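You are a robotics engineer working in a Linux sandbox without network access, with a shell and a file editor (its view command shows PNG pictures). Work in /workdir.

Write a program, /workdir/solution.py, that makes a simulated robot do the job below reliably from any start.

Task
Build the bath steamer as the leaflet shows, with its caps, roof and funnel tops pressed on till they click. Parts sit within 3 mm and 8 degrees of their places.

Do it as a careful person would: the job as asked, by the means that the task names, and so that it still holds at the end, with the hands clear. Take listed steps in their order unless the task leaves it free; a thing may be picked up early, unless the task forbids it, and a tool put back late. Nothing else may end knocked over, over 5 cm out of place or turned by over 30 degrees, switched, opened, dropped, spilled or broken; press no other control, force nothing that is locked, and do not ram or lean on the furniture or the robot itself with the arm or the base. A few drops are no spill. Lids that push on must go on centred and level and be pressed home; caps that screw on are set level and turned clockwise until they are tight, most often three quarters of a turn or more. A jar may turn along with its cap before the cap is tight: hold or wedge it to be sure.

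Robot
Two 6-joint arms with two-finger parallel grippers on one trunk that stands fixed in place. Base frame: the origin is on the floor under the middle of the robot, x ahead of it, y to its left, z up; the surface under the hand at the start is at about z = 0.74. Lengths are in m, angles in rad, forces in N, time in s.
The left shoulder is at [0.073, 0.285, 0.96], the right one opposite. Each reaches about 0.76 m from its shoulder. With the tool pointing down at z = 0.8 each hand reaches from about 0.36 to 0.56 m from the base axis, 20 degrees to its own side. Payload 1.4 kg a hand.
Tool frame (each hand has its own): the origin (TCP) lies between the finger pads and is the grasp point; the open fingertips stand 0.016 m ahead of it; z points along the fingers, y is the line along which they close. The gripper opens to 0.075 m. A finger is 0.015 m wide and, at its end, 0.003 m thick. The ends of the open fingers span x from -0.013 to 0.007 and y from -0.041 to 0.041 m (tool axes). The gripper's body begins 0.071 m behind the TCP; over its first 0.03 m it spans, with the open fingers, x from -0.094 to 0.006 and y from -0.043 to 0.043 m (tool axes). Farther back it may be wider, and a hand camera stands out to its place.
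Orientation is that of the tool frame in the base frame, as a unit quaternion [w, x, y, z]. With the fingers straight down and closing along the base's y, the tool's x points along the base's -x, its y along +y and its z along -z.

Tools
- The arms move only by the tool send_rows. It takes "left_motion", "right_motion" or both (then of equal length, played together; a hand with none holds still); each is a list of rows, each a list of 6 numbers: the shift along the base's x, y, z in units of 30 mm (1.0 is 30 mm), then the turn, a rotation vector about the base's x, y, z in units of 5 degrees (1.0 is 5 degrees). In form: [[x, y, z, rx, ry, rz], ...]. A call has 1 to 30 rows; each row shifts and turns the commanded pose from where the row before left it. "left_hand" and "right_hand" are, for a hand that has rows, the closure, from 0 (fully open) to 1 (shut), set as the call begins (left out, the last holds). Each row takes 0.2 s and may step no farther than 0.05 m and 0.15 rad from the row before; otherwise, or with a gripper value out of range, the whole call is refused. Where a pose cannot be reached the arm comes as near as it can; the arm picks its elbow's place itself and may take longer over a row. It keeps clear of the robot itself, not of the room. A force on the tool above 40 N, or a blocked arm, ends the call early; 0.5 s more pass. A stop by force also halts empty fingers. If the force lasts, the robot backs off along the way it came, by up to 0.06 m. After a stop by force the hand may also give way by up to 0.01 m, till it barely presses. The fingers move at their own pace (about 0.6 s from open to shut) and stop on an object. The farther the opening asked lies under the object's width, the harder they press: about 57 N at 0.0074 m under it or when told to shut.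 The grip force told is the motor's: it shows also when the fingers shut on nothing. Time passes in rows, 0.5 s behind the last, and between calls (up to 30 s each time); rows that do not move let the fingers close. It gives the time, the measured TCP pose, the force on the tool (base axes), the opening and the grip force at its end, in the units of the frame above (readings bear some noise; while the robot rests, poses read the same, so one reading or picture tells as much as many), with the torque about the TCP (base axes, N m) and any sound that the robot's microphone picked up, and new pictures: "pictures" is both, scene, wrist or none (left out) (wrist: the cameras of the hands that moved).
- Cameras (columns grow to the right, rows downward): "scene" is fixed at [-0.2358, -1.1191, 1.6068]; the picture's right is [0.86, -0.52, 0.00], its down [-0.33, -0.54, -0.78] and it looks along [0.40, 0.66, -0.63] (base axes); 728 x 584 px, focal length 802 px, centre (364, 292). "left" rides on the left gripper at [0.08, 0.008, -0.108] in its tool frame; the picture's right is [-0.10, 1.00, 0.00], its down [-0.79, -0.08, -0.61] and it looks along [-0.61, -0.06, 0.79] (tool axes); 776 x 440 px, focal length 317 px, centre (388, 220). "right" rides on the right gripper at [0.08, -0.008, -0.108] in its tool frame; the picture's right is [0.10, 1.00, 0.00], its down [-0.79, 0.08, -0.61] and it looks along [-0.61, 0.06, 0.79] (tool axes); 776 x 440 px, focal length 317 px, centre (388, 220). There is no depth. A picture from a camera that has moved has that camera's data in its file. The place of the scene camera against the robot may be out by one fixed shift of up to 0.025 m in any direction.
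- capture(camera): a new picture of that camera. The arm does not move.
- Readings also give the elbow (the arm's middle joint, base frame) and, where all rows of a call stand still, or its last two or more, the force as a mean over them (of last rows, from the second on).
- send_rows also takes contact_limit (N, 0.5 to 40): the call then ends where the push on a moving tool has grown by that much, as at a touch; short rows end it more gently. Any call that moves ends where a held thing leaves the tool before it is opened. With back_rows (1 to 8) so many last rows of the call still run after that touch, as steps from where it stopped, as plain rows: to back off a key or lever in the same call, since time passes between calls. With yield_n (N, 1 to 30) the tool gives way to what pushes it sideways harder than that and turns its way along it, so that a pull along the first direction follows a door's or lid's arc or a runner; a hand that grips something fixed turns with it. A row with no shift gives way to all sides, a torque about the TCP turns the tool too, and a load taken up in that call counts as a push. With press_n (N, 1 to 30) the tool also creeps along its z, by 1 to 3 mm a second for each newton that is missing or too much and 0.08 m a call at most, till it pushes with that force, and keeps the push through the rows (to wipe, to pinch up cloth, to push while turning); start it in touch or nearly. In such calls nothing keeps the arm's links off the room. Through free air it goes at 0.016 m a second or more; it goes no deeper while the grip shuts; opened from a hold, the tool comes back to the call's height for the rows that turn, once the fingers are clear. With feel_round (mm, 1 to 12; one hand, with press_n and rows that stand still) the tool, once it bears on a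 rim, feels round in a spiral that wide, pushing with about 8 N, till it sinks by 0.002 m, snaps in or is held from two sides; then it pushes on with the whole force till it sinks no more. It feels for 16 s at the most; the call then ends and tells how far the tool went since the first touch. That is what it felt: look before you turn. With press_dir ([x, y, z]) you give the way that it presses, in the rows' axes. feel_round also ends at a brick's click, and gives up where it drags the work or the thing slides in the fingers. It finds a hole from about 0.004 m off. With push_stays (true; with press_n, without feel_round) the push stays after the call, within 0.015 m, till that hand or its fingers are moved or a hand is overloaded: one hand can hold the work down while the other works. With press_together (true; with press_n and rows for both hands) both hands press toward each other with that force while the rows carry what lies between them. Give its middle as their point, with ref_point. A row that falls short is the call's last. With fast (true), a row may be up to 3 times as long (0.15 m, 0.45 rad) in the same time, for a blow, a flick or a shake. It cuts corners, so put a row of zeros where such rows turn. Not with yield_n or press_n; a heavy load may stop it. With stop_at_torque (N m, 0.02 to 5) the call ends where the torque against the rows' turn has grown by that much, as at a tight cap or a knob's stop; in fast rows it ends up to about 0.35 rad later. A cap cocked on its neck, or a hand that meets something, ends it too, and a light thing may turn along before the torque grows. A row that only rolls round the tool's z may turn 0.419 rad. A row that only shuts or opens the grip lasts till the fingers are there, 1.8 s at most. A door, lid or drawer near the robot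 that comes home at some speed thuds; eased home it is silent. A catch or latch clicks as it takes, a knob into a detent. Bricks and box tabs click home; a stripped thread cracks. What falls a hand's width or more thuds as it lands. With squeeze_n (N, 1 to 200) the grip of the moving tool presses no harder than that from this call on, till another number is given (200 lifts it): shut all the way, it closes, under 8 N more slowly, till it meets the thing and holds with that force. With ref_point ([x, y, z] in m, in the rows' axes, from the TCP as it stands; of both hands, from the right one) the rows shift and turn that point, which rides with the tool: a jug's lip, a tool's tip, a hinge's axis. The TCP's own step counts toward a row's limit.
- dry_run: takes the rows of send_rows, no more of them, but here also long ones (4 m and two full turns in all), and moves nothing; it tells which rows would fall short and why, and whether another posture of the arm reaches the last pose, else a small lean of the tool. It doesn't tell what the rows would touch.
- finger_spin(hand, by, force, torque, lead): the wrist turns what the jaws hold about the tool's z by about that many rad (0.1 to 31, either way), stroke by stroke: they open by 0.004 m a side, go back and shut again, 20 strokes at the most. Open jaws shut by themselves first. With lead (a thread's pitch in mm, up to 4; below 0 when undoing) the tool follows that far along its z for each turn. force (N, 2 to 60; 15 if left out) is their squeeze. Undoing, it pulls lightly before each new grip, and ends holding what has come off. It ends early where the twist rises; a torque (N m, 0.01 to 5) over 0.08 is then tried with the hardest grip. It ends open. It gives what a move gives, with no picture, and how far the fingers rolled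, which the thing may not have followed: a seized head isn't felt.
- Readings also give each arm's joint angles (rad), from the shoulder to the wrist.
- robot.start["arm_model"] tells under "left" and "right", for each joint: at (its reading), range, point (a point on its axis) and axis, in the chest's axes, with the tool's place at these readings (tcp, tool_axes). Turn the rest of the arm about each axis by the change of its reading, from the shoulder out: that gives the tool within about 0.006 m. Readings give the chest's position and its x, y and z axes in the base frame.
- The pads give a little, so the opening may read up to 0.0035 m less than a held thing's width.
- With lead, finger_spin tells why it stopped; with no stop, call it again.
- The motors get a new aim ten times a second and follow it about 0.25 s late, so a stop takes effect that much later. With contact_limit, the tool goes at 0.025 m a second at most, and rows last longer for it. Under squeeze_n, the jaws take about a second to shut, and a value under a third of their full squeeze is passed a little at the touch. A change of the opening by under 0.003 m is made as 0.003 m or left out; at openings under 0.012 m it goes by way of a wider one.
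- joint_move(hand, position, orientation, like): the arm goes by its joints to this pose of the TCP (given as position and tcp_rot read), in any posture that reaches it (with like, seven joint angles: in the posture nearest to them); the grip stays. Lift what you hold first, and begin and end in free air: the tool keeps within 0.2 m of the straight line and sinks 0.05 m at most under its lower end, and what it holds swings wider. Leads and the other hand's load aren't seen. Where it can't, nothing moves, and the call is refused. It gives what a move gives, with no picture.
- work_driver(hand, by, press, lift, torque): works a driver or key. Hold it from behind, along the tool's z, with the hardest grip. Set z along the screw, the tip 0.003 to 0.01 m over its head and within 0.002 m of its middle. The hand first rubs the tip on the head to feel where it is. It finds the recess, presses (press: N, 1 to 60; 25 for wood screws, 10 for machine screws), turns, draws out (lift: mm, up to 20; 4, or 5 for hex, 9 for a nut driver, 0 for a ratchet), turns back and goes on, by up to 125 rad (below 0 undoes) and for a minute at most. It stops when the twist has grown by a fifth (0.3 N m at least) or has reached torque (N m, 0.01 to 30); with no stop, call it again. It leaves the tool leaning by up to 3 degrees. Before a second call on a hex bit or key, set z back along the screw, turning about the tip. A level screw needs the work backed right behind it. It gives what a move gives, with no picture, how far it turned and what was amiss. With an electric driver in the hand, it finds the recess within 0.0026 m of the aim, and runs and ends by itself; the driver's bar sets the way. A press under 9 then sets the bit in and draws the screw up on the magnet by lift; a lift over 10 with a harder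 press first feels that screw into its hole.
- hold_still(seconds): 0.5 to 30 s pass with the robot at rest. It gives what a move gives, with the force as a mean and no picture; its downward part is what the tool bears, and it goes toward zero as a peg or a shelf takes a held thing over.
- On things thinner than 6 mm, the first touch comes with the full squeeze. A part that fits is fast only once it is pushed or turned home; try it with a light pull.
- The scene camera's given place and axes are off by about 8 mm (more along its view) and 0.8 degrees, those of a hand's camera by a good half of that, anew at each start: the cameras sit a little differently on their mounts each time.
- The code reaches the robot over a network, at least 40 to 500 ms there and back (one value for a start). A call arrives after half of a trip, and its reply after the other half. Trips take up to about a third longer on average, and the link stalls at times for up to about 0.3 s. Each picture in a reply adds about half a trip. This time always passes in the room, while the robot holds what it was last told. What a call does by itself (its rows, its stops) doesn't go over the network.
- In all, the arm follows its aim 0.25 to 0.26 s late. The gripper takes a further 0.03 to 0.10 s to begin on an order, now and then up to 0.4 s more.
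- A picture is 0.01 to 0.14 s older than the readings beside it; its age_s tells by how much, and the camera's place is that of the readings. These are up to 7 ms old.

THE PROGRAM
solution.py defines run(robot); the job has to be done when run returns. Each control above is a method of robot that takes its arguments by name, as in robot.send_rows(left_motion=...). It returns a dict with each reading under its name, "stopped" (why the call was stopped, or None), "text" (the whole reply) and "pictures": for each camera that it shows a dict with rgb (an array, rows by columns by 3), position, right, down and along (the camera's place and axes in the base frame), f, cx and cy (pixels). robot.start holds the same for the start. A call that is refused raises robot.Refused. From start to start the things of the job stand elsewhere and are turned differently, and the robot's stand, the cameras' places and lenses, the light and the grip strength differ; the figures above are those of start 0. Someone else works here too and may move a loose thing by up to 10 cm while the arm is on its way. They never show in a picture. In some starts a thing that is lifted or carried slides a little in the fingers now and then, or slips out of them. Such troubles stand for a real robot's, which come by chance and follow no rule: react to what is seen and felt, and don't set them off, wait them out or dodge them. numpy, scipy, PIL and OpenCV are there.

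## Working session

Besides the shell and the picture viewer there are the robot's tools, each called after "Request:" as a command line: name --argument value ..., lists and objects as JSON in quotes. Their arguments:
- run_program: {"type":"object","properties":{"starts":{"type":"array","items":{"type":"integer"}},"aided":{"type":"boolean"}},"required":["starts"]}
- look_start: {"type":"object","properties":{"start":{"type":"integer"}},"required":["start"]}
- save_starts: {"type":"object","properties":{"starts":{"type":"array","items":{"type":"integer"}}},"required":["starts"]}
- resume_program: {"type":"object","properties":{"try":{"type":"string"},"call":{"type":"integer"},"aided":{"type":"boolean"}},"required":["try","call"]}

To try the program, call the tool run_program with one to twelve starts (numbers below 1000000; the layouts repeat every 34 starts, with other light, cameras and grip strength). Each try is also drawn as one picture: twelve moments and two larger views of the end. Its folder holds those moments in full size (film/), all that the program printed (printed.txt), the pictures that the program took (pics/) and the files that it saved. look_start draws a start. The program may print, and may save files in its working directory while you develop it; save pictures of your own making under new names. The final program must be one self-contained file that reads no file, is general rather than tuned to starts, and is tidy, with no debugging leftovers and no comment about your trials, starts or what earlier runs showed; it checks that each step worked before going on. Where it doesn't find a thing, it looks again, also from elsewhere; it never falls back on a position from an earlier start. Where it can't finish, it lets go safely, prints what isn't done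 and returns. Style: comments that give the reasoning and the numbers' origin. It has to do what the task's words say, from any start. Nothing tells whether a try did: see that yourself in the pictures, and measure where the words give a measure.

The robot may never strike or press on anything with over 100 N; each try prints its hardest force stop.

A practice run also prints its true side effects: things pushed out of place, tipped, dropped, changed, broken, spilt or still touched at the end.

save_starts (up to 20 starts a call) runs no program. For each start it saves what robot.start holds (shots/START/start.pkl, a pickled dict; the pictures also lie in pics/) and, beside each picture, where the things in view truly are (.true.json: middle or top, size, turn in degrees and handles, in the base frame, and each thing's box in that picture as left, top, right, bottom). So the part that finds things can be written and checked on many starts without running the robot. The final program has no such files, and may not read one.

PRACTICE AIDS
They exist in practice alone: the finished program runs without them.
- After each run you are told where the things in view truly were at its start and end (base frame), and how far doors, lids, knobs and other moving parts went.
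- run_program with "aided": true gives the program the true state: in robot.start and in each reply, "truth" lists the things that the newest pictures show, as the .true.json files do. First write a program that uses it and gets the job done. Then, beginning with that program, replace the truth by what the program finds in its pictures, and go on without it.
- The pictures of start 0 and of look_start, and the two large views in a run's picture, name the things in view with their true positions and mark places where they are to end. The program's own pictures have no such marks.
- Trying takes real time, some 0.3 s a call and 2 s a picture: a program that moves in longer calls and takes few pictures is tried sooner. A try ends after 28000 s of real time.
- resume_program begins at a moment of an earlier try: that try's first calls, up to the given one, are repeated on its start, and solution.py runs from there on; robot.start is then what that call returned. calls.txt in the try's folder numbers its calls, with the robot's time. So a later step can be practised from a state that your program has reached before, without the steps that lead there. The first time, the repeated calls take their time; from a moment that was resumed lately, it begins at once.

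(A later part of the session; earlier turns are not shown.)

```bash
cd /workdir && wc -l src/*.py && cat src/a_geom.py src/b_models.py
```

```text
  137 src/a_geom.py
  164 src/b_models.py
  229 src/c_view.py
  292 src/d_world.py
  341 src/e_plan.py
  172 src/f_arm.py
  142 src/g_job.py
   57 src/y_dev.py
 1534 total
import collections
import functools
import itertools

import cv2
import numpy as np
from scipy.spatial import ConvexHull
from scipy.spatial.transform import Rotation

MM = 1e-3
DEG = np.pi / 180
TABLE_Z = 0.74
UP = np.array([0.0, 0.0, 1.0])
inv = np.linalg.inv
norm = np.linalg.norm


# ---------------------------------------------------------------- poses (4 x 4)

def pose(position=(0, 0, 0), rotation=None):
    out = np.eye(4)
    out[:3, 3] = position
    if rotation is not None:
        out[:3, :3] = rotation
    return out


def rot(vector):
    return cv2.Rodrigues(np.array(vector, float))[0]


def rotvec(rotation):
    return Rotation.from_matrix(rotation[:3, :3]).as_rotvec()


def upright(x, y, yaw=0.0, z=TABLE_Z):
    return pose((x, y, z), rot(UP * yaw))


def yaw_of(frame):
    return np.arctan2(frame[1, 0], frame[0, 0])


def apply(frame, points):
    return np.asarray(points) @ frame[:3, :3].T + frame[:3, 3]


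def nudged(frame, step):
    """The frame shifted by step[:3] and turned about its own origin by step[3:]."""
    return pose(frame[:3, 3] + step[:3], rot(step[3:]) @ frame[:3, :3])


def gap(frame, origin):
    """The step that nudges origin onto frame."""
    return np.r_[frame[:3, 3] - origin[:3, 3], rotvec(frame[:3, :3] @ origin[:3, :3].T)]


def shifted(frame, vector):
    return pose(frame[:3, 3] + vector, frame[:3, :3])


def wrap(angle, period=2 * np.pi):
    return (angle + period / 2) % period - period / 2


# ---------------------------------------------------------------- shapes

TABLE, RED, BLUE, YELLOW, GREEN, WHITE, BLACK, ORANGE, TAN, GREY = range(10)


class Solid:
    """A convex piece of one colour, from its corners in mm. A thin 'hollow'
    solid stands for the dark mouth of a hole; a 'vague' one hides what lies
    behind it but is too rough a likeness to measure by."""

    def __init__(self, corners, colour, hollow=False, vague=False):
        self.corners = np.asarray(corners, float) * MM
        self.colour, self.hollow, self.vague = colour, hollow, vague
        hull = ConvexHull(self.corners)
        faces = hull.equations
        self.planes = faces[np.unique(faces.round(4), axis=0, return_index=True)[1]]
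        edges = [(*np.delete(hull.simplices[i], k), i, j)
                 for i, near in enumerate(hull.neighbors) for k, j in enumerate(near)
                 if j > i and faces[i, :3] @ faces[j, :3] < 0.99999]
        edges = np.array(edges)
        self.edges, self.sides = edges[:, :2], faces[edges[:, 2:]]
        self.sharp = (self.sides[:, 0, :3] * self.sides[:, 1, :3]).sum(1) < np.cos(60 * DEG)
        self.centre = (self.corners.min(0) + self.corners.max(0)) / 2
        self.radius = norm(self.corners - self.centre, axis=1).max()


def lathe(profile, x=0.0, y=0.0, sides=28):
    """Corners of an upright round body from its (radius, height) profile."""
    turn = np.arange(sides) * 2 * np.pi / sides
    grow = 1 + (np.pi / sides) ** 2 / 3      # gives the polygon the circle's mean radius
    return np.array([(x + grow * r * np.cos(a), y + grow * r * np.sin(a), z)
                     for r, z in profile for a in turn])


def box(xs, ys, zs):
    return np.array(list(itertools.product(xs, ys, zs)), float)


def rounded(corners, radius):
    """Corners of a body grown by a radius, which rounds its edges."""
    ball = box(*[(-1, 0, 1)] * 3)
    ball = ball[ball.any(1)]
    ball *= 1.03 * radius / norm(ball, axis=1)[:, None]
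    return (np.asarray(corners, float)[:, None] + ball).reshape(-1, 3)


def cast(bodies, eye, rays):
    """First hit of each ray on (solids, pose) bodies: depth in ray lengths,
    running number of the solid (-1 for none), its colour and its normal."""
    depth = np.full(len(rays), np.inf)
    which = np.full(len(rays), -1)
    colour = np.full(len(rays), TABLE)
    normal = np.tile(UP, (len(rays), 1))
    lengths = (rays ** 2).sum(1)
    number = itertools.count()
    for solids, frame in bodies:
        start, ways = apply(inv(frame), eye), rays @ frame[:3, :3]
        for solid, index in zip(solids, number):
            to_centre = solid.centre - start
            near = np.flatnonzero(to_centre @ to_centre - (ways @ to_centre) ** 2 / lengths
                                  < solid.radius ** 2)
            if not len(near):
                continue
            slope = ways[near] @ solid.planes[:, :3].T + 1e-12
            reach = -(solid.planes[:, :3] @ start + solid.planes[:, 3]) / slope
            entry = np.where(slope < 0, reach, -np.inf)
            first = entry.max(1)
            hit = (first < np.where(slope > 0, reach, np.inf).min(1)) & (0 < first) & (first < depth[near])
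            near = near[hit]
            depth[near], which[near], colour[near] = first[hit], index, solid.colour
            normal[near] = 0 if solid.hollow else solid.planes[entry[hit].argmax(1), :3] @ frame[:3, :3].T
    return depth, which, colour, normal


# ---------------------------------------------------------------- the kit
# All sizes are in mm and were measured by fitting these shapes to close-up
# pictures. A part's origin is the middle of its foot (the wheel's, of its axle;
# the deck's, between its holes), and x points to the bow.

MAIN_DECK = 36.0
PINS, PIN_TOP = (-53.1, -3.1), 132.8                    # aft, fore
POST_X, POST_Y, POST_TOP = -151.2, 38.0, 52.9
SOCKETS, SOCKET_TOP = ((133.3, 0.0), (92.1, 23.0), (92.1, -23.0)), 45.1    # bow, port, starboard
AFT_STUD, FORE_STUD = (-63.1, 6.1, 26.9), (67.0, 7.9, 19.5)               # x, radius, top


def mouth(radius, z, colour, x=0.0, y=0.0):
    return Solid(lathe([(radius, z - 0.1), (radius, z + 0.1)], x, y), colour, hollow=True)


def hull_shape():
    side = np.array([(-116.9, 48.6), (77.2, 48.6), (111.8, 41.7), (141.3, 26.0), (162.8, 5.4)])
    plan = np.r_[side, side * (1, -1)]
    solids = [Solid(rounded([(x, y, z) for x, y in plan for z in (32.0, MAIN_DECK - 1.2)], 1.2), TAN),
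              Solid([(x, y, 30.8) for x, y in plan] + [(0.93 * x - 4, 0.85 * y, 0) for x, y in plan],
                    BLUE, vague=True)]
    for s in (-1, 1):
        solids.append(Solid(rounded(box((-161.8, -115.1), (s * 28.4, s * 47.7), (20.2, 28.3)), 2), BLUE))
        for k in (-1, 1):      # the two prongs of a post, with a slot of 7 mm between
            solids.append(Solid([(POST_X + k * r * np.cos(a), s * POST_Y + r * np.sin(a), z)
                                 for r, z in ((7.9, 30.3), (7.9, POST_TOP - 1), (6.9, POST_TOP))
                                 for a in np.linspace(-1, 1, 11) * np.arccos(3.5 / r)], BLUE))
    for x in PINS:
        solids.append(Solid(lathe([(3.9, MAIN_DECK), (3.9, PIN_TOP - 2), (2.4, PIN_TOP)], x), WHITE))
    for x, y in SOCKETS:
        solids += [Solid(lathe([(13.7, MAIN_DECK), (13.7, SOCKET_TOP)], x, y), TAN),
                   mouth(10.6, SOCKET_TOP, TAN, x, y)]
    return solids


def wheel_shape():
    solids = [Solid(box((3, 27.5), (-20, 20), (-1, 1)) @ rot((0, (k + 0.5) * np.pi / 4, 0)), RED)
              for k in range(8)]
    for radius, start, end, colour in ((18.9, 20, 22.1, RED), (4.3, 22.1, 28.9, YELLOW), (2.8, 28.9, 44.8, YELLOW)):
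        solids += [Solid(lathe([(radius, s * start), (radius, s * end)])[:, [0, 2, 1]], colour) for s in (-1, 1)]
    return solids


def slab_shape(ends, half_width, height, hole, colour, studs=()):
    return ([Solid(box(ends, (-half_width, half_width), (0, height)), colour)]
            + [mouth(hole, z, colour, x) for x in (-25, 25) for z in (0, height)]
            + [Solid(lathe([(r, height), (r, top - 1.5), (r - 1.5, top)], x), colour) for x, r, top in studs])


def ring_shape(colour):
    return [Solid(lathe([(12.3, 0), (12.3, 15.3), (11.8, 15.8)]), colour),
            mouth(4.9, 15.8, colour), mouth(4.9, 0, colour)]


def figure_shape(coat, hat):
    head = [(8.4 * np.cos(a), 35.5 + 8.4 * np.sin(a)) for a in np.linspace(-1, 0.7, 6)]
    return [Solid(lathe([(8.7, 0), (9.7, 1), (9.7, 23.4), (6.4, 29.8)]), coat), Solid(lathe(head), TAN),
            Solid(lathe([(7.4, 40.2), (9.4, 44.4), (9.4, 45.4), (5.6, 46.4)]), hat)]


SHAPES = {
    "hull": hull_shape(),
    "deck": slab_shape((-82.9, 89.9), 28.9, 8.6, 4.6, GREEN, (AFT_STUD, FORE_STUD)),
    "saloon": slab_shape((-80, 80), 26, 29.4, 4.4, WHITE),
    "wheel": wheel_shape(),
    "roof": [Solid(lathe([(20.9, 0), (20.9, 8.8), (12.5, 12.4), (3.1, 14)]), RED), mouth(14.5, 0, RED)],
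    "wheelhouse": [Solid(lathe([(18, 0), (18, 27.7)]), YELLOW),
                   Solid(lathe([(13.9, 27.7), (13.9, 32.8), (12.4, 34.3)]), YELLOW), mouth(8.7, 0, YELLOW)],
    "mast": [Solid(lathe([(8.8, 0), (9.8, 1), (9.8, 24.1), (3.2, 27.8)]), WHITE),
             Solid(lathe([(3.2, 27.8), (3.2, 94.8), (1.7, 96.3)]), WHITE),
             Solid([(x, y, z) for x, z in ((-3.2, 73.3), (-3.2, 92.9), (-32.6, 83.1)) for y in (-0.5, 0.5)], RED)],
    "sailor": figure_shape(GREEN, YELLOW),
    "captain": figure_shape(BLACK, WHITE),
    "lifebuoy": [Solid(lathe([(11 + 4.7 * np.cos(a), 4.8 + 4.8 * np.sin(a))
                              for a in np.linspace(-1.57, 1.57, 7)]), ORANGE)],
    "red ring": ring_shape(RED),
    "blue ring": ring_shape(BLUE),
    "white ring": ring_shape(WHITE),
    "funnel top": [Solid(lathe([(12.3, 0), (12.3, 13.2)]), BLACK), Solid(lathe([(14.4, 13.2), (14.4, 15.8)]), BLACK)],
    "cap": [Solid(lathe([(11.3, 0), (11.3, 9.6), (9.4, 11.5)]), YELLOW), mouth(8.5, 0, YELLOW)],
}
ROUND = set(SHAPES) - {"hull", "deck", "saloon", "wheel", "mast"}


# ---------------------------------------------------------------- the robot

SIDES = {"left": 1, "right": -1}
# The hand cameras on their mounts as the robot's description gives them.
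MOUNTS = {side: pose((0.0798, s * 0.0078, -0.1077), Rotation.from_matrix(
    [[-s * 0.0972, -0.7871, -0.6091], [0.9953, -s * 0.077, -s * 0.0594], [0, -0.612, 0.7909]]).as_matrix())
    for side, s in SIDES.items()}
# The fingers as their own camera sees them: (tool x, outward from the pad, tool z).
KNUCKLE = [(8, 0.3, -14), (-23.7, 0.3, -4.7), (6.2, 7.1, -12.6), (-27, 5, -14)]
TIP = KNUCKLE + [(4.8, 0, 15.6), (-6.2, 0, 15.5), (5.6, 2.5, 15.2), (-7, 1.6, 15), (5, 0, 11), (5, 3, 11)]
ROOTS = {1: KNUCKLE + [(12, 2.5, -70), (-70.9, 3.6, -56.9), (-61, 18, -66), (6.9, 22, -50.4), (2.8, 25.6, -67.4)],
         -1: KNUCKLE + [(12, 1.7, -66), (-70.9, 3.6, -56.9), (-61, 18, -66), (5.4, 25.2, -61.6), (7, 23.7, -54.6)]}
SLIDES = {1: box((-20, 15), (-42, 24), (-90, -66)), -1: box((-40, 10), (0, 22), (-90, -68.5))}
FINGERS = {(side, s * k): [Solid(np.array(corners) * (1, s * k, 1), GREY, vague=vague) for corners, vague in (
    (TIP, False), (ROOTS[k], False), (SLIDES[k], True), (box((-96, -50), (2, 20), (-76, -64)), True))]
    for side, s in SIDES.items() for k in (1, -1)}
# Plate, wrist, camera and its stalk, from scene pictures.
PALMS = {side: [Solid(corners, GREY, vague=True) for corners in (
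    box((-94, 6), (-45, 45), (-104, -72)), lathe([(31, -104), (31, -215)], -44, sides=12),
    apply(mount, box((-14, 14), (-14, 14), (-24, 0)) * MM) / MM, box((-20, 80), (-12, 12), (-132, -114)))]
    for side, mount in MOUNTS.items()}

# Links and joint ranges of robot.start["arm_model"]. The elbow is straight at
# 0.24 rad and is kept about 0.2 rad from that, where the arm would lose a direction.
UPPER_ARM, FOREARM, WRIST_LINK, TOOL_LINK = 0.264, (-0.06, 0.0, 0.245), 0.074, (0.044, 0.0, 0.1663)
LOWEST = np.array([-2.58, -1.536, 0.42, -1.536, 0.035, -2.059])
HIGHEST = np.array([3.02, 2.059, 3.054, 1.536, 3.107, 2.059])


def hand_bodies(side, opening, tool=np.eye(4)):
    return ([(FINGERS[side, k], tool @ pose((0, k * opening / 2, 0))) for k in (1, -1)]
            + [(PALMS[side], tool)])


def shoulder(side):
    return np.array([0.06, 0.3 * SIDES[side], 0.96])


def chain(side, joints):
    """The tool's pose, and the place and axis of each joint."""
    s = -SIDES[side]
    links = (shoulder(side), (0.02, 0, 0), (0, 0, UPPER_ARM), FOREARM, (0, 0, WRIST_LINK), (0, 0, 0))
    axes = np.array([(0, 0, s), (0, 1, 0), (0, 1, 0), (0, 1, 0), (s, 0, 0), (0, 0, s)], float)
    frame, places = np.eye(4), np.zeros((6, 3))
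    for i, angle in enumerate(joints - (0, 0, 0, 0, np.pi / 2, 0)):
        frame = frame @ pose(links[i], rot(axes[i] * angle))
        places[i], axes[i] = frame[:3, 3], frame[:3, :3] @ axes[i]
    return frame @ pose(TOOL_LINK), places, axes


def joints_for(side, tools):
    """Joint angles for one tool pose or many. Beyond reach the elbow comes out
    straight, which is outside its allowed range."""
    s = -SIDES[side]
    x, y, z = np.moveaxis(tools[..., :3, 3] - tools[..., :3, :3] @ TOOL_LINK - shoulder(side), -1, 0)
    swing = np.arctan2(y, x)
    cos, sin = np.cos(swing)[..., None], np.sin(swing)[..., None]
    ahead = cos * tools[..., 0, :3] + sin * tools[..., 1, :3]
    aside = cos * tools[..., 1, :3] - sin * tools[..., 0, :3]
    pitch = np.arctan2(ahead[..., 2], tools[..., 2, 2]) % (2 * np.pi)
    out, up = np.hypot(x, y) - 0.02 - WRIST_LINK * np.sin(pitch), z - WRIST_LINK * np.cos(pitch)
    fore = norm(FOREARM)
    bend = np.arccos(np.clip((out ** 2 + up ** 2 - UPPER_ARM ** 2 - fore ** 2) / (2 * UPPER_ARM * fore), -1, 1))
    lean = np.arctan2(out, up) - np.arctan2(fore * np.sin(bend), UPPER_ARM + fore * np.cos(bend))
    elbow = bend - np.arctan2(FOREARM[0], FOREARM[2])
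    return np.stack([s * swing, lean, elbow, pitch - lean - elbow, np.arccos(np.clip(s * aside[..., 2], -1, 1)),
                     s * np.arctan2(aside[..., 0], aside[..., 1])], -1)


def leeway(joints):
    """How far, in rad, the tightest joint is from the end of its range."""
    return np.minimum(joints - LOWEST, HIGHEST - joints).min(-1)


def hand_pose(position, heading, tilt):
    """Fingers down, closing level, and then tilted forward toward the heading."""
    return pose(position, rot(UP * heading) @ rot((0, np.pi - tilt, 0)))
```

```bash
cd /workdir && cat src/c_view.py src/d_world.py
```

```text
# ---------------------------------------------------------------- pictures

# Colours as log(R/G), log(B/G) and log brightness, each less the table's, which
# takes out exposure and cast. Per colour, measured on the parts: the mean, the
# direction (degrees) in which light and shade spread its tint, and the spread
# along that direction, across it and in brightness.
PAINTS = np.array([
    (0.00, 0.00, -0.05, -70, 0.035, 0.014, 0.25),      # TABLE
    (0.64, -0.08, -0.52, -5, 0.130, 0.060, 0.30),      # RED
    (-0.17, 0.33, -0.40, -52, 0.090, 0.035, 0.28),     # BLUE
    (0.16, -0.60, -0.15, -83, 0.130, 0.035, 0.25),     # YELLOW
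    (-0.29, -0.31, -0.32, 42, 0.080, 0.040, 0.25),     # GREEN
    (0.07, 0.02, 0.12, -70, 0.045, 0.018, 0.20),       # WHITE
    (0.08, -0.03, -0.85, -70, 0.045, 0.025, 0.17),     # BLACK
    (0.42, -0.36, -0.22, -62, 0.100, 0.035, 0.25),     # ORANGE
    (0.17, -0.14, 0.03, -55, 0.040, 0.018, 0.20),      # TAN
    (0.09, -0.02, -0.60, -70, 0.045, 0.020, 0.20)])    # GREY
GAMMA = 2.2


def tints(rgb):
    red, green, blue = np.moveaxis(np.log(rgb + 10), -1, 0)
    return np.stack([red - green, blue - green, (red + green + blue) / 3], -1)


class View:
    """One picture with the pose of its camera (x right, y down, z along)."""

    def __init__(self, picture, frame):
        self.frame, self.f = frame, picture["f"]
        self.centre = np.array([picture["cx"], picture["cy"]]) - 0.5
        # A lens blurs in linear light, so only there does an edge stay in its place.
        self.light = cv2.GaussianBlur((picture["rgb"].astype(np.float32) / 255) ** GAMMA, (0, 0), 0.8)
        self.rgb = 255 * self.light ** (1 / GAMMA)
        self.size = np.array(self.rgb.shape[1::-1])
        self.table = self.table_tint()
        self.painted = None

    def rays(self, pixels):
        flat = (np.reshape(pixels, (-1, 2)) - self.centre) / self.f
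        return np.c_[flat, np.ones(len(flat))] @ self.frame[:3, :3].T

    def local(self, points):
        return (points - self.frame[:3, 3]) @ self.frame[:3, :3]

    def project(self, points):
        local = self.local(points)
        return local[..., :2] / np.maximum(local[..., 2:], 5 * MM) * self.f + self.centre

    def ground(self, pixels, z=TABLE_Z):
        rays, eye = self.rays(pixels), self.frame[:3, 3]
        return eye + rays * ((z - eye[2]) / np.minimum(rays[:, 2], -1e-3))[:, None]

    def shows(self, pixels, margin=0):
        return ((pixels >= margin) & (pixels <= self.size - 1 - margin)).all(-1)

    def table_tint(self):
        """The commonest tint on the table's plane, greener ones counting for more."""
        pixels = box(range(0, self.size[0], 4), range(0, self.size[1], 4), [0])[:, :2].astype(int)
        spots = self.ground(pixels)
        tint = tints(self.rgb[pixels[:, 1], pixels[:, 0]])
        pink = tint[:, 0] + 0.35 * tint[:, 1]
        weight = np.exp(-pink / 0.035) * (pink > -0.17) * np.exp(2 * tint[:, 2])
        weight *= 0.01 + ((abs(spots[:, 0] - 0.5) < 0.3) & (abs(spots[:, 1] + 0.15) < 0.6))
        counts, reds, blues = np.histogram2d(*tint[:, :2].T, 80, [(-0.4, 0.4), (-0.5, 0.3)], weights=weight)
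        i, j = np.unravel_index(cv2.GaussianBlur(counts, (0, 0), 1.5).argmax(), counts.shape)
        return np.median(tint[np.hypot(tint[:, 0] - reds[i] - 0.005, tint[:, 1] - blues[j] - 0.005) < 0.04], 0)

    def odds(self, rgb):
        """For each RGB value the probability of each colour."""
        tint = (tints(rgb) - self.table)[..., None, :] - PAINTS[:, :3].astype(np.float32)
        cos, sin = np.cos(PAINTS[:, 3] * DEG), np.sin(PAINTS[:, 3] * DEG)
        far = (((tint[..., 0] * cos + tint[..., 1] * sin) / PAINTS[:, 4]) ** 2
               + ((tint[..., 1] * cos - tint[..., 0] * sin) / PAINTS[:, 5]) ** 2
               + (tint[..., 2] / PAINTS[:, 6]) ** 2)
        like = (1 + far / 6) ** -4 / PAINTS[:, 4:].prod(1) ** 0.5
        like /= like.sum(-1, keepdims=True)
        like[..., BLACK] = like[..., GREY] = like[..., BLACK] + like[..., GREY]    # too alike to tell
        return like.astype(np.float32)

    @property
    def colours(self):
        if self.painted is None:
            self.painted = self.odds(self.rgb)
        return self.painted

    def outline(self, bodies, others, spacing=3.0):
        """Points on the edges of the bodies that this camera should see."""
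        eye = self.frame[:3, 3]
        found, number = [], itertools.count()
        for solids, frame in bodies:
            start = apply(inv(frame), eye)
            for solid, index in zip(solids, number):
                facing = solid.sides[..., :3] @ start + solid.sides[..., 3] > 0
                edges = solid.edges[(facing[:, 0] != facing[:, 1]) | (facing.all(1) & solid.sharp)]
                ends = apply(frame, solid.corners)[edges]
                if solid.vague or not len(edges) or self.local(ends)[..., 2].min() < 0.01:
                    continue
                seen = self.project(ends)
                way = seen[:, 1] - seen[:, 0]
                length = norm(way, axis=1) + 1e-9
                run = np.cumsum(length)
                marks = np.arange(spacing / 2, run[-1], max(spacing, run[-1] / 400))
                on = np.searchsorted(run, marks)
                share = ((run[on] - marks) / length[on])[:, None]
                across = way[on, ::-1] * (1, -1) / length[on, None]
                inside = self.project(apply(frame, solid.corners.mean(0)))
                across *= np.sign(((seen[on, 0] - inside) * across).sum(1) + 1e-9)[:, None]
                found.append(np.c_[ends[on, 0] * share + ends[on, 1] * (1 - share), across, np.full(len(on), index)])
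        found = np.concatenate(found) if found else np.zeros((0, 6))
        found = found[self.shows(self.project(found[:, :3]), 4)]
        points, across, index = found[:, :3], found[:, 3:5], found[:, 5]
        probes = self.project(points) + across * np.array([-2.0, -0.7, 0.7, 2.5])[:, None, None]
        depth, which, colour, normal = (a.reshape(4, len(points), *a.shape[1:]) for a in
                                        cast(list(bodies) + list(others), eye, self.rays(probes)))
        bare = (which[1] == index) & ((depth[2] > self.local(points)[:, 2] - 2 * MM) | (which[2] == index))
        # Where one colour meets itself, only shading shows the edge: tops are
        # brighter than walls, and walls brighter than holes.
        light = normal[..., 2] + normal.any(-1)
        same = colour[1] == colour[2]
        dark = np.isin(colour[1:3], (BLACK, GREY)).all(0)
        keep = (bare & ~dark & (colour[0] == colour[1]) & (colour[2] == colour[3])
                & (~same | (abs(light[1] - light[2]) > 0.6)))
        return points[keep], across[keep], colour[1, keep], colour[2, keep], np.sign(light[2] - light[1])[keep]

    def trace(self, outline, reach):
        """Where the picture shows each outline point's edge, and how surely (0 to 1)."""
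        points, across, inner, outer, brighter = outline
        steps = np.arange(-reach - 3, reach + 3.1, 0.5)
        start = self.project(points)
        line = (start[:, None] + steps[:, None] * across[:, None]).astype(np.float32)
        aside = (across[:, None, ::-1] * (1, -1)).astype(np.float32)
        light = sum(cv2.remap(self.light, line + k * aside, None, cv2.INTER_CUBIC,
                              borderMode=cv2.BORDER_REPLICATE) for k in (-1, 0, 1)).clip(0.003) / 3
        rgb = 255 * light ** (1 / GAMMA)
        rows = np.arange(len(points))
        odds = self.odds(rgb)
        odds[..., ORANGE] += odds[..., WHITE]      # the lifebuoy has white bands
        odds[..., WHITE] += 0.7 * odds[..., GREY]  # and white looks grey in deep shade
        own, other = odds[rows, :, inner], odds[rows, :, outer]
        same = (inner == outer)[:, None]
        change = (light[:, 2:] - light[:, :-2])[:, 4:-4]
        grey = change.mean(2)
        # Brightness counts little beside tint, as shadows change it too.
        contrast = np.where(same, (0.5 * grey * brighter[:, None]).clip(0),
                            np.hypot(norm(change - grey[..., None], axis=2), 0.5 * grey))
        before, peak, after = contrast[:, :-2], contrast[:, 1:-1], contrast[:, 2:]
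        within = (own[:, :-12] + own[:, 2:-10]) / 2
        beyond = (other[:, 12:] + other[:, 10:-2]) / 2
        fits = np.where(same, 0.6 * beyond * within.clip(0.4), within * (0.75 * beyond + 0.25 * (1 - own[:, 12:])))
        # Glare and shade can change a colour past knowing, but the step across
        # the edge still goes the right way.
        tint = tints(rgb) * (1, 1, 0.35)
        step, due = tint[:, 11:-1] - tint[:, 1:-11], (PAINTS[outer] - PAINTS[inner])[:, None, :3] * (1, 1, 0.35)
        agrees = (step * due).sum(2) / (norm(step, axis=2) * norm(due, axis=2) + 1e-3)
        fits = np.maximum(fits, 0.5 * agrees.clip(0) ** 2)
        levels = peak * (rgb.mean(2) / light.mean(2))[:, 6:-6] / GAMMA
        sure = np.sqrt(fits.clip(0)) * levels ** 2 / (levels ** 2 + 4) * ((peak >= before) & (peak > after))
        best = (sure * levels ** 0.25 * np.exp(-0.5 * (steps[6:-6] / reach) ** 2)).argmax(1)
        before, peak, after = before[rows, best], peak[rows, best], after[rows, best]
        offset = steps[6 + best] + 0.25 * ((after - before) / (2 * peak - before - after + 1e-9)).clip(-1, 1)
        return start + across * offset[:, None], sure[rows, best] * (sure[rows, best] > 0.15)

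    def support(self, bodies, others):
        """The number of outline points that the picture bears out, less what chance gives."""
        outline = self.outline(bodies, others)
        if not len(outline[0]):
            return 0.0
        seen, sure = self.trace(outline, 2)
        return (sure * (norm(seen - self.project(outline[0]), axis=1) < 1.3) - 0.25).sum()

    def slide(self, outline, span):
        """The shift in pixels that best lays an outline on the picture's colours."""
        points, across, inner, outer, _ = (a[outline[2] != outline[3]][::1 + len(a) // 300] for a in outline)
        steps = np.arange(-span, span + 1, 2)
        shifts = box(steps, steps, [0])[:, :2]
        score = -0.05 * (norm(shifts, axis=1) / span) ** 2
        odds = []
        for side, colour in ((-2.5, inner), (3, outer), (3, inner)):
            at = (self.project(points) + side * across + shifts[:, None]).round().astype(int).clip(0, self.size - 1)
            odds.append(self.colours[at[..., 1], at[..., 0], colour])
        score += (odds[0] * (odds[1] + 0.5 * (1 - odds[2]))).sum(1) / max(len(points), 1)
        return shifts[score.argmax()]

    def fit(self, bodies, frame, others, prior, span=0, reaches=(6, 3, 2), first=None):
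        """Move the bodies, given in a frame, until their edges lie on the picture's.

        prior is the information matrix of that frame as given; span is how many
        pixels off it may be. Gives the new frame, the share of the outline that
        was found, and the information that the picture itself holds.
        """
        now = frame if first is None else first
        for reach in ([None] if span else []) + list(reaches):
            outline = self.outline([(solids, now @ place) for solids, place in bodies], others)
            points, across = outline[:2]
            if len(points) < 8:
                return Fit(frame, 0.0, np.zeros((6, 6)), 0)
            if reach is None:
                seen, sure = self.project(points) + self.slide(outline, span), np.full(len(points), 2 / len(points))
            else:
                seen, sure = self.trace(outline, reach)
            own = apply(inv(now), points)
            for slack in (np.inf,) * 3 if reach is None else np.geomspace(reach, max(0.5, reach / 6), 5):
                points = apply(now, own)
                miss = ((seen - self.project(points)) * across).sum(1)
                local = self.local(points)
                pull = np.c_[across, -(across * local[:, :2]).sum(1) / local[:, 2]] * self.f / local[:, 2:]
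                pull = pull @ self.frame[:3, :3].T
                slopes = np.c_[pull, np.cross(points - now[:3, 3], pull)]
                # Each point counts as good to 1 px only, since neighbours err alike.
                weight = sure / (1 + (miss / slack) ** 2)
                info = slopes.T * weight @ slopes
                now = nudged(now, np.linalg.solve(info + prior, slopes.T * weight @ miss - prior @ gap(now, frame)))
        hits = sure / (1 + (miss / 1.3) ** 4)
        plain = outline[2] != outline[3]
        self.last = (self.project(points), seen, sure, miss, across, outline)  #DEV
        return Fit(now, hits[plain].sum() / max(plain.sum(), 8), info, hits.sum())


Fit = collections.namedtuple("Fit", "frame share info count")


def belief(shift, turn, axes=np.eye(3)):
    """Information matrix from spreads in mm and degrees along the given axes."""
    spread = np.r_[np.ones(3) * shift * MM, np.ones(3) * turn * DEG]
    axes = np.kron(np.eye(2), axes)
    return axes / spread ** 2 @ axes.T


# ---------------------------------------------------------------- where things are

KIT = ("hull", "deck", "saloon", "wheel", "roof", "wheelhouse", "mast", "sailor", "captain", "lifebuoy",
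       *2 * ("red ring", "blue ring", "white ring", "funnel top", "cap"))
# The table as a grid of 1 cm cells.
CELL, CORNER, GRID = 0.01, np.array([-0.2, -1.0]), (130, 180)
CELLS = box(*(CORNER[i] + CELL * np.arange(GRID[i]) for i in (0, 1)), [TABLE_Z])
FOUND = 0.5        # share of its outline that a picture must show of a thing


def lever(arm):
    """Turns a rigid body's step at one point into its step at that point plus arm."""
    out = np.eye(6)
    out[:3, 3:] = np.cross(np.eye(3), arm).T
    return out


class Thing:
    def __init__(self, kind, slot):
        self.kind, self.solids, self.slot = kind, SHAPES[kind], slot
        self.frame = None      # None while it is not found or is in a hand
        self.seat = None       # its place on the steamer, once it is there
        self.last = None       # where it was when it went missing
        self.votes = 0.0       # for its lying this way round

    def __repr__(self):
        return self.kind


class World:
    """A Kalman filter over the poses of all things and the errors of both arms.

    An arm's readings are off by degrees, but repeatably so. Its 24 numbers are
    offsets of its joints, of its base and of its tool, which leave about 0.5 mm
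    and 0.2 degrees unexplained, and that rest, which fades as the arm moves on.
    """
    ARM_SPREAD = np.r_[np.array([1.2, 1.2, 1.2, 2.0, 2.0, 3.0]) * DEG,
                       [8 * MM] * 3, [0.8 * DEG] * 3, [2.5 * MM] * 3, [0.3 * DEG] * 3,
                       [0.7 * MM] * 3, [0.2 * DEG] * 3]
    PIVOT = (0.27, 0.0, 0.0)       # from the shoulder to where the readings err least

    def __init__(self):
        self.slots = {"left": slice(0, 24), "right": slice(24, 48)}
        self.errors = {side: np.zeros(24) for side in SIDES}
        self.looked = {side: np.eye(4) for side in SIDES}
        self.things = [Thing(kind, slice(48 + 6 * i, 54 + 6 * i)) for i, kind in enumerate(KIT)]
        self.hull = self.things[0]
        self.failed = []       # (side, tool pose) of tries that went wrong
        self.start_over()

    def start_over(self):
        """Keep the estimates but forget how sure they were."""
        self.spread = np.diag(np.r_[self.ARM_SPREAD, self.ARM_SPREAD, np.zeros(6 * len(KIT))] ** 2)
        self.bare = np.zeros(len(CELLS), bool)
        for thing in self.known():
            self.put(thing, thing.frame, resting(thing.kind, thing.frame))

    def known(self, but=None):
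        return [thing for thing in self.things if thing.frame is not None and thing is not but]

    def bodies(self, but=None):
        return [(thing.solids, thing.frame) for thing in self.known(but)]

    def steamer(self):
        return [thing for thing in self.known() if thing.seat or thing is self.hull]

    def offsets(self, side):
        """An arm's errors as joint angles, a pose before the arm and a pose behind it."""
        joints, base, own, rest = self.errors[side].reshape(4, 6)
        pivot = pose(shoulder(side) + self.PIVOT)
        return joints, nudged(pivot, base) @ inv(pivot), nudged(pose(), own + rest)

    def tool(self, side, read):
        """The true pose of a tool that reads so, and its slopes by the arm's errors."""
        joints, before, behind = self.offsets(side)
        tool, places, axes = chain(side, joints_for(side, read) + joints)
        own = np.kron(np.eye(2), tool[:3, :3])
        return before @ tool @ behind, np.c_[np.c_[np.cross(axes, tool[:3, 3] - places), axes].T,
                                             lever(tool[:3, 3] - shoulder(side) - self.PIVOT), own, own]

    def joints(self, side, tools):
        """What the joints read when the tool truly has these poses."""
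        joints, before, behind = self.offsets(side)
        return joints_for(side, inv(before) @ tools @ inv(behind)) - joints

    def reading(self, side, tool):
        return chain(side, self.joints(side, tool))[0]

    def put(self, thing, frame, prior=None):
        """Set a thing's pose anew, or with None take it off the map."""
        if thing.frame is not None:
            thing.last = thing.frame
        thing.frame, thing.votes = frame, 0.0
        self.spread[thing.slot] = self.spread[:, thing.slot] = 0
        if frame is not None:
            self.spread[thing.slot, thing.slot] = inv(prior)

    def loosen(self, things, prior):
        """Allow that these things have moved as one body."""
        ways = np.zeros((len(self.spread), 6))
        for thing in things:
            ways[thing.slot] = lever(thing.frame[:3, 3] - things[0].frame[:3, 3])
        self.spread += ways @ inv(prior) @ ways.T

    def arrive(self, side, read):
        step = gap(read, self.looked[side])
        kept = 0.97 * np.exp(-norm(step[:3]) / 0.15 - norm(step[3:]) / 0.5)
        rest = slice(self.slots[side].stop - 6, self.slots[side].stop)
        self.looked[side] = read
        self.errors[side][-6:] *= kept
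        self.spread[rest] *= kept
        self.spread[:, rest] *= kept
        self.spread[rest, rest] += np.diag((1 - kept ** 2) * self.ARM_SPREAD[-6:] ** 2)

    def update(self, slopes, info, pull):
        """Take in a measurement of slopes @ state, given in information form."""
        shared = self.spread @ slopes.T
        # No fit is truer than the shapes are, about 0.15 mm.
        gain = shared @ inv(np.eye(6) + info @ (slopes @ shared + inv(belief(0.15, 0.1))))
        step = gain @ pull
        self.spread -= gain @ info @ shared.T
        self.spread = (self.spread + self.spread.T) / 2
        for side in SIDES:
            self.errors[side] += step[self.slots[side]]
        for thing in self.known():
            thing.frame = nudged(thing.frame, step[thing.slot])


def rests(kind):
    """The poses in which a part can lie on the table, its upright one first."""
    over, aside, along = (np.pi, 0, 0), (np.pi / 2, 0, 0), (0, np.pi / 2, 0)
    turns = {"deck": (), "hull": (), "lifebuoy": (), "wheel": (), "roof": (over,), "saloon": (aside,),
             "mast": (aside, np.negative(aside)), "cap": (over, along), "funnel top": (over, along),
             "wheelhouse": (over, along)}.get(kind, (along,))
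    corners = np.concatenate([solid.corners for solid in SHAPES[kind] if not solid.hollow])
    return [pose((0, 0, -(corners @ rot(turn)[2]).min()), rot(turn)) for turn in ((0, 0, 0), *turns)]


def resting(kind, frame):
    """What is known of a thing just from its lying on the table; the wheel may also roll."""
    axes = frame[:3, :3] if kind == "wheel" else np.eye(3)
    return belief((30, 30, 0.3), (0.3, 8 if kind == "wheel" else 0.3, 15), axes)


class Look:
    """One picture from a hand, and what it tells about the world."""

    def __init__(self, world, side, picture, mount, opening):
        self.world, self.side, self.mount, self.opening = world, side, mount, opening
        axes = Rotation.from_matrix(np.c_[picture["right"], picture["down"], picture["along"]])
        self.read = pose(picture["position"], axes.as_matrix()) @ inv(MOUNTS[side])
        world.arrive(side, self.read)
        self.view = View(picture, world.tool(side, self.read)[0] @ mount)
        self.load, self.seen, self.missed = [], set(), set()
        self.aim()

    def aim(self):
        self.tool, self.slopes = self.world.tool(self.side, self.read)
        self.view.frame = self.tool @ self.mount

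    def others(self, thing=None):
        return (hand_bodies(self.side, self.opening, self.tool) + self.world.bodies(thing)
                + [(solids, self.tool @ place) for solids, place in self.load])

    def exposed(self, thing):
        """How much of a thing's outline (0 to 1) nothing should hide."""
        body = [(thing.solids, thing.frame)]
        corners = apply(thing.frame, np.concatenate([solid.corners for solid in thing.solids]))
        within = self.view.shows(self.view.project(corners), 4).mean()
        if not within or norm(self.view.local(thing.frame[:3, 3])) > 0.6:
            return 0.0
        alone, among = (self.view.outline(body, others, 5.0) for others in ([], self.others(thing)))
        return within * len(among[0]) / max(len(alone[0]), 8)

    def relation(self, thing):
        """Slopes of a thing's pose against the camera by the filter's state."""
        slopes = np.zeros((6, len(self.world.spread)))
        slopes[:, thing.slot] = np.eye(6)
        slopes[:, self.world.slots[self.side]] = -lever(thing.frame[:3, 3] - self.tool[:3, 3]) @ self.slopes
        return slopes

    def match(self, thing, span=0, reaches=(5, 3, 2)):
        """Fit a thing near where it is believed to be; gives the fit and its pull."""
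        slopes = self.relation(thing)
        prior = inv(slopes @ self.world.spread @ slopes.T + inv(belief((3, 3, 0.3), (0.3, 0.3, 3))))
        fit = self.view.fit([(thing.solids, np.eye(4))], thing.frame, self.others(thing), prior, span, reaches)
        return fit, (fit.info + prior) @ gap(fit.frame, thing.frame)

    def accept(self, thing, fit, pull):
        slopes = self.relation(thing)
        step = gap(fit.frame, thing.frame)
        if step @ inv(slopes @ self.world.spread @ slopes.T + inv(belief(0.4, (0.5, 0.5, 30)))) @ step > 16:
            # Too far off to blame the arm: the thing itself has been shifted.
            group = self.world.steamer() if thing is self.world.hull else [thing]
            self.world.loosen(group, belief((10, 10, 0.1), (0.1, 0.1, 5)))
            log("shifted", thing, step * K6)  #DEV
        self.world.update(slopes, fit.info, pull)
        self.seen.add(thing)
        self.aim()

    def tell_ends(self, deck, frame):
        """Only holes and studs tell the deck's ends apart, so every picture gets a vote."""
        turn = upright(2 * deck.solids[0].centre[0], 0, np.pi, 0)
        others = self.others(deck) + [(deck.solids[:1], frame)]
        deck.votes += np.subtract(*(self.view.support([(deck.solids[1:], f)], others) for f in (frame, frame @ turn)))
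        log("deck votes", deck.votes)  #DEV
        if deck.votes < 0:
            deck.frame, deck.votes = deck.frame @ turn, -deck.votes

    def follow(self):
        """Measure every known thing that is in view."""
        for thing in self.world.known():
            exposed = self.exposed(thing)
            if exposed < (0.08 if thing.kind in ("hull", "deck", "saloon") else 0.4):
                continue
            fit, pull = self.match(thing)
            if fit.share < 0.7:
                fit, pull = max((fit, pull), self.match(thing, 24, (8, 5, 3, 2)), key=lambda m: m[0].share)
            note(self, thing, fit, exposed)  #DEV
            if fit.share > FOUND:
                self.accept(thing, fit, pull)
                if thing.kind == "deck" and not thing.seat:
                    self.tell_ends(thing, fit.frame)
            elif exposed > 0.6:
                self.missed.add(thing)
        pixels = self.view.project(CELLS)
        shown = np.flatnonzero(self.view.shows(pixels) & (norm(self.view.local(CELLS), axis=1) < 0.75))
        table = cv2.erode(cv2.blur(self.view.colours[..., TABLE], (3, 3)), np.ones((3, 3)))
        self.world.bare[shown] |= table[tuple(pixels[shown, ::-1].round().astype(int).T)] > 0.7

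    def silhouette(self, bodies):
        mask = np.zeros(self.view.size[::-1], np.uint8)
        for solids, frame in bodies:
            for solid in solids:
                corners = apply(frame, solid.corners)
                if self.view.local(corners)[:, 2].min() > 5 * MM:
                    cv2.fillConvexPoly(mask, cv2.convexHull(self.view.project(corners).round().astype(np.int32)), 1)
        return mask

    def guesses(self, kind, free, fallen):
        """Poses in which a part would make one of the patches of its main colour, best first."""
        view, colour = self.view, SHAPES[kind][0].colour
        corners = np.concatenate([solid.corners for solid in SHAPES[kind] if solid.colour == colour])
        middle = (corners.min(0) + corners.max(0)) / 2
        mask = cv2.morphologyEx(np.uint8(view.colours[..., colour] > 0.5) * free, cv2.MORPH_OPEN, np.ones((3, 3)))
        mask = cv2.morphologyEx(mask, cv2.MORPH_CLOSE, np.ones((15, 15) if kind == "lifebuoy" else (5, 5)))
        found = []
        for contour in cv2.findContours(mask, cv2.RETR_LIST, cv2.CHAIN_APPROX_SIMPLE)[0]:
            patch = cv2.convexHull(contour).astype(np.float32)
            area, centre = moments(patch)
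            local = view.local(view.ground(centre, TABLE_Z + 0.015)[0])
            width = np.sqrt(area) * local[2] / view.f
            if area < 60 or norm(local) > 0.55 or not 0.1 < width / np.ptp(corners, axis=0).max() < 1.6:
                continue
            for number, rest in enumerate(rests(kind)[:None if fallen else 1]):
                tries = []
                level = TABLE_Z + apply(rest, middle)[2]
                for yaw in np.arange(0, 1 if kind in ROUND and abs(rest[2, 2]) > 0.9 else 360, 10) * DEG:
                    frame = upright(*view.ground(centre, level)[0, :2], yaw) @ rest
                    for _ in range(3):
                        shape = cv2.convexHull(view.project(apply(frame, corners)).astype(np.float32))
                        own, own_centre = moments(shape)
                        frame = shifted(frame, np.subtract(*view.ground([centre, own_centre], level)))
                    both = cv2.intersectConvexConvex(patch, shape)[0]
                    tries.append((both / (area + own - both), frame))
                peaks = [t for i, t in enumerate(tries) if tries[i - 1][0] <= t[0] >= tries[(i + 1) % len(tries)][0]]
                found += [(*t, number) for t in sorted(peaks, key=lambda t: -t[0])[:4] if t[0] > 0.55]
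        return sorted(found, key=lambda t: -t[0])[:8]

    def discover(self, wanted, fallen, least):
        """Look for missing things in whatever the known ones don't explain."""
        for thing in wanted:
            free = 1 - cv2.dilate(self.silhouette(self.others()), np.ones((5, 5)))
            tries = []
            for overlap, frame, rest in self.guesses(thing.kind, free, fallen):
                self.world.put(thing, frame, resting(thing.kind, frame))
                fit, pull = self.match(thing, 0, (10, 6, 3, 2))
                tries.append((fit.share * overlap ** 0.5 * (0.9 if rest else 1), frame, fit, pull))
                note(self, thing, fit, -overlap)  #DEV
                thing.frame = None
            score, frame, fit, pull = max(tries, key=lambda t: t[0] * t[2].count ** 0.3, default=(0,) * 4)
            if score > least:
                self.world.put(thing, frame, resting(thing.kind, frame))
                self.accept(thing, fit, pull)


def moments(polygon):
    """Area and centre of a polygon."""
    m = cv2.moments(polygon)
    return m["m00"], np.array([m["m10"], m["m01"]]) / (m["m00"] + 1e-9)
```

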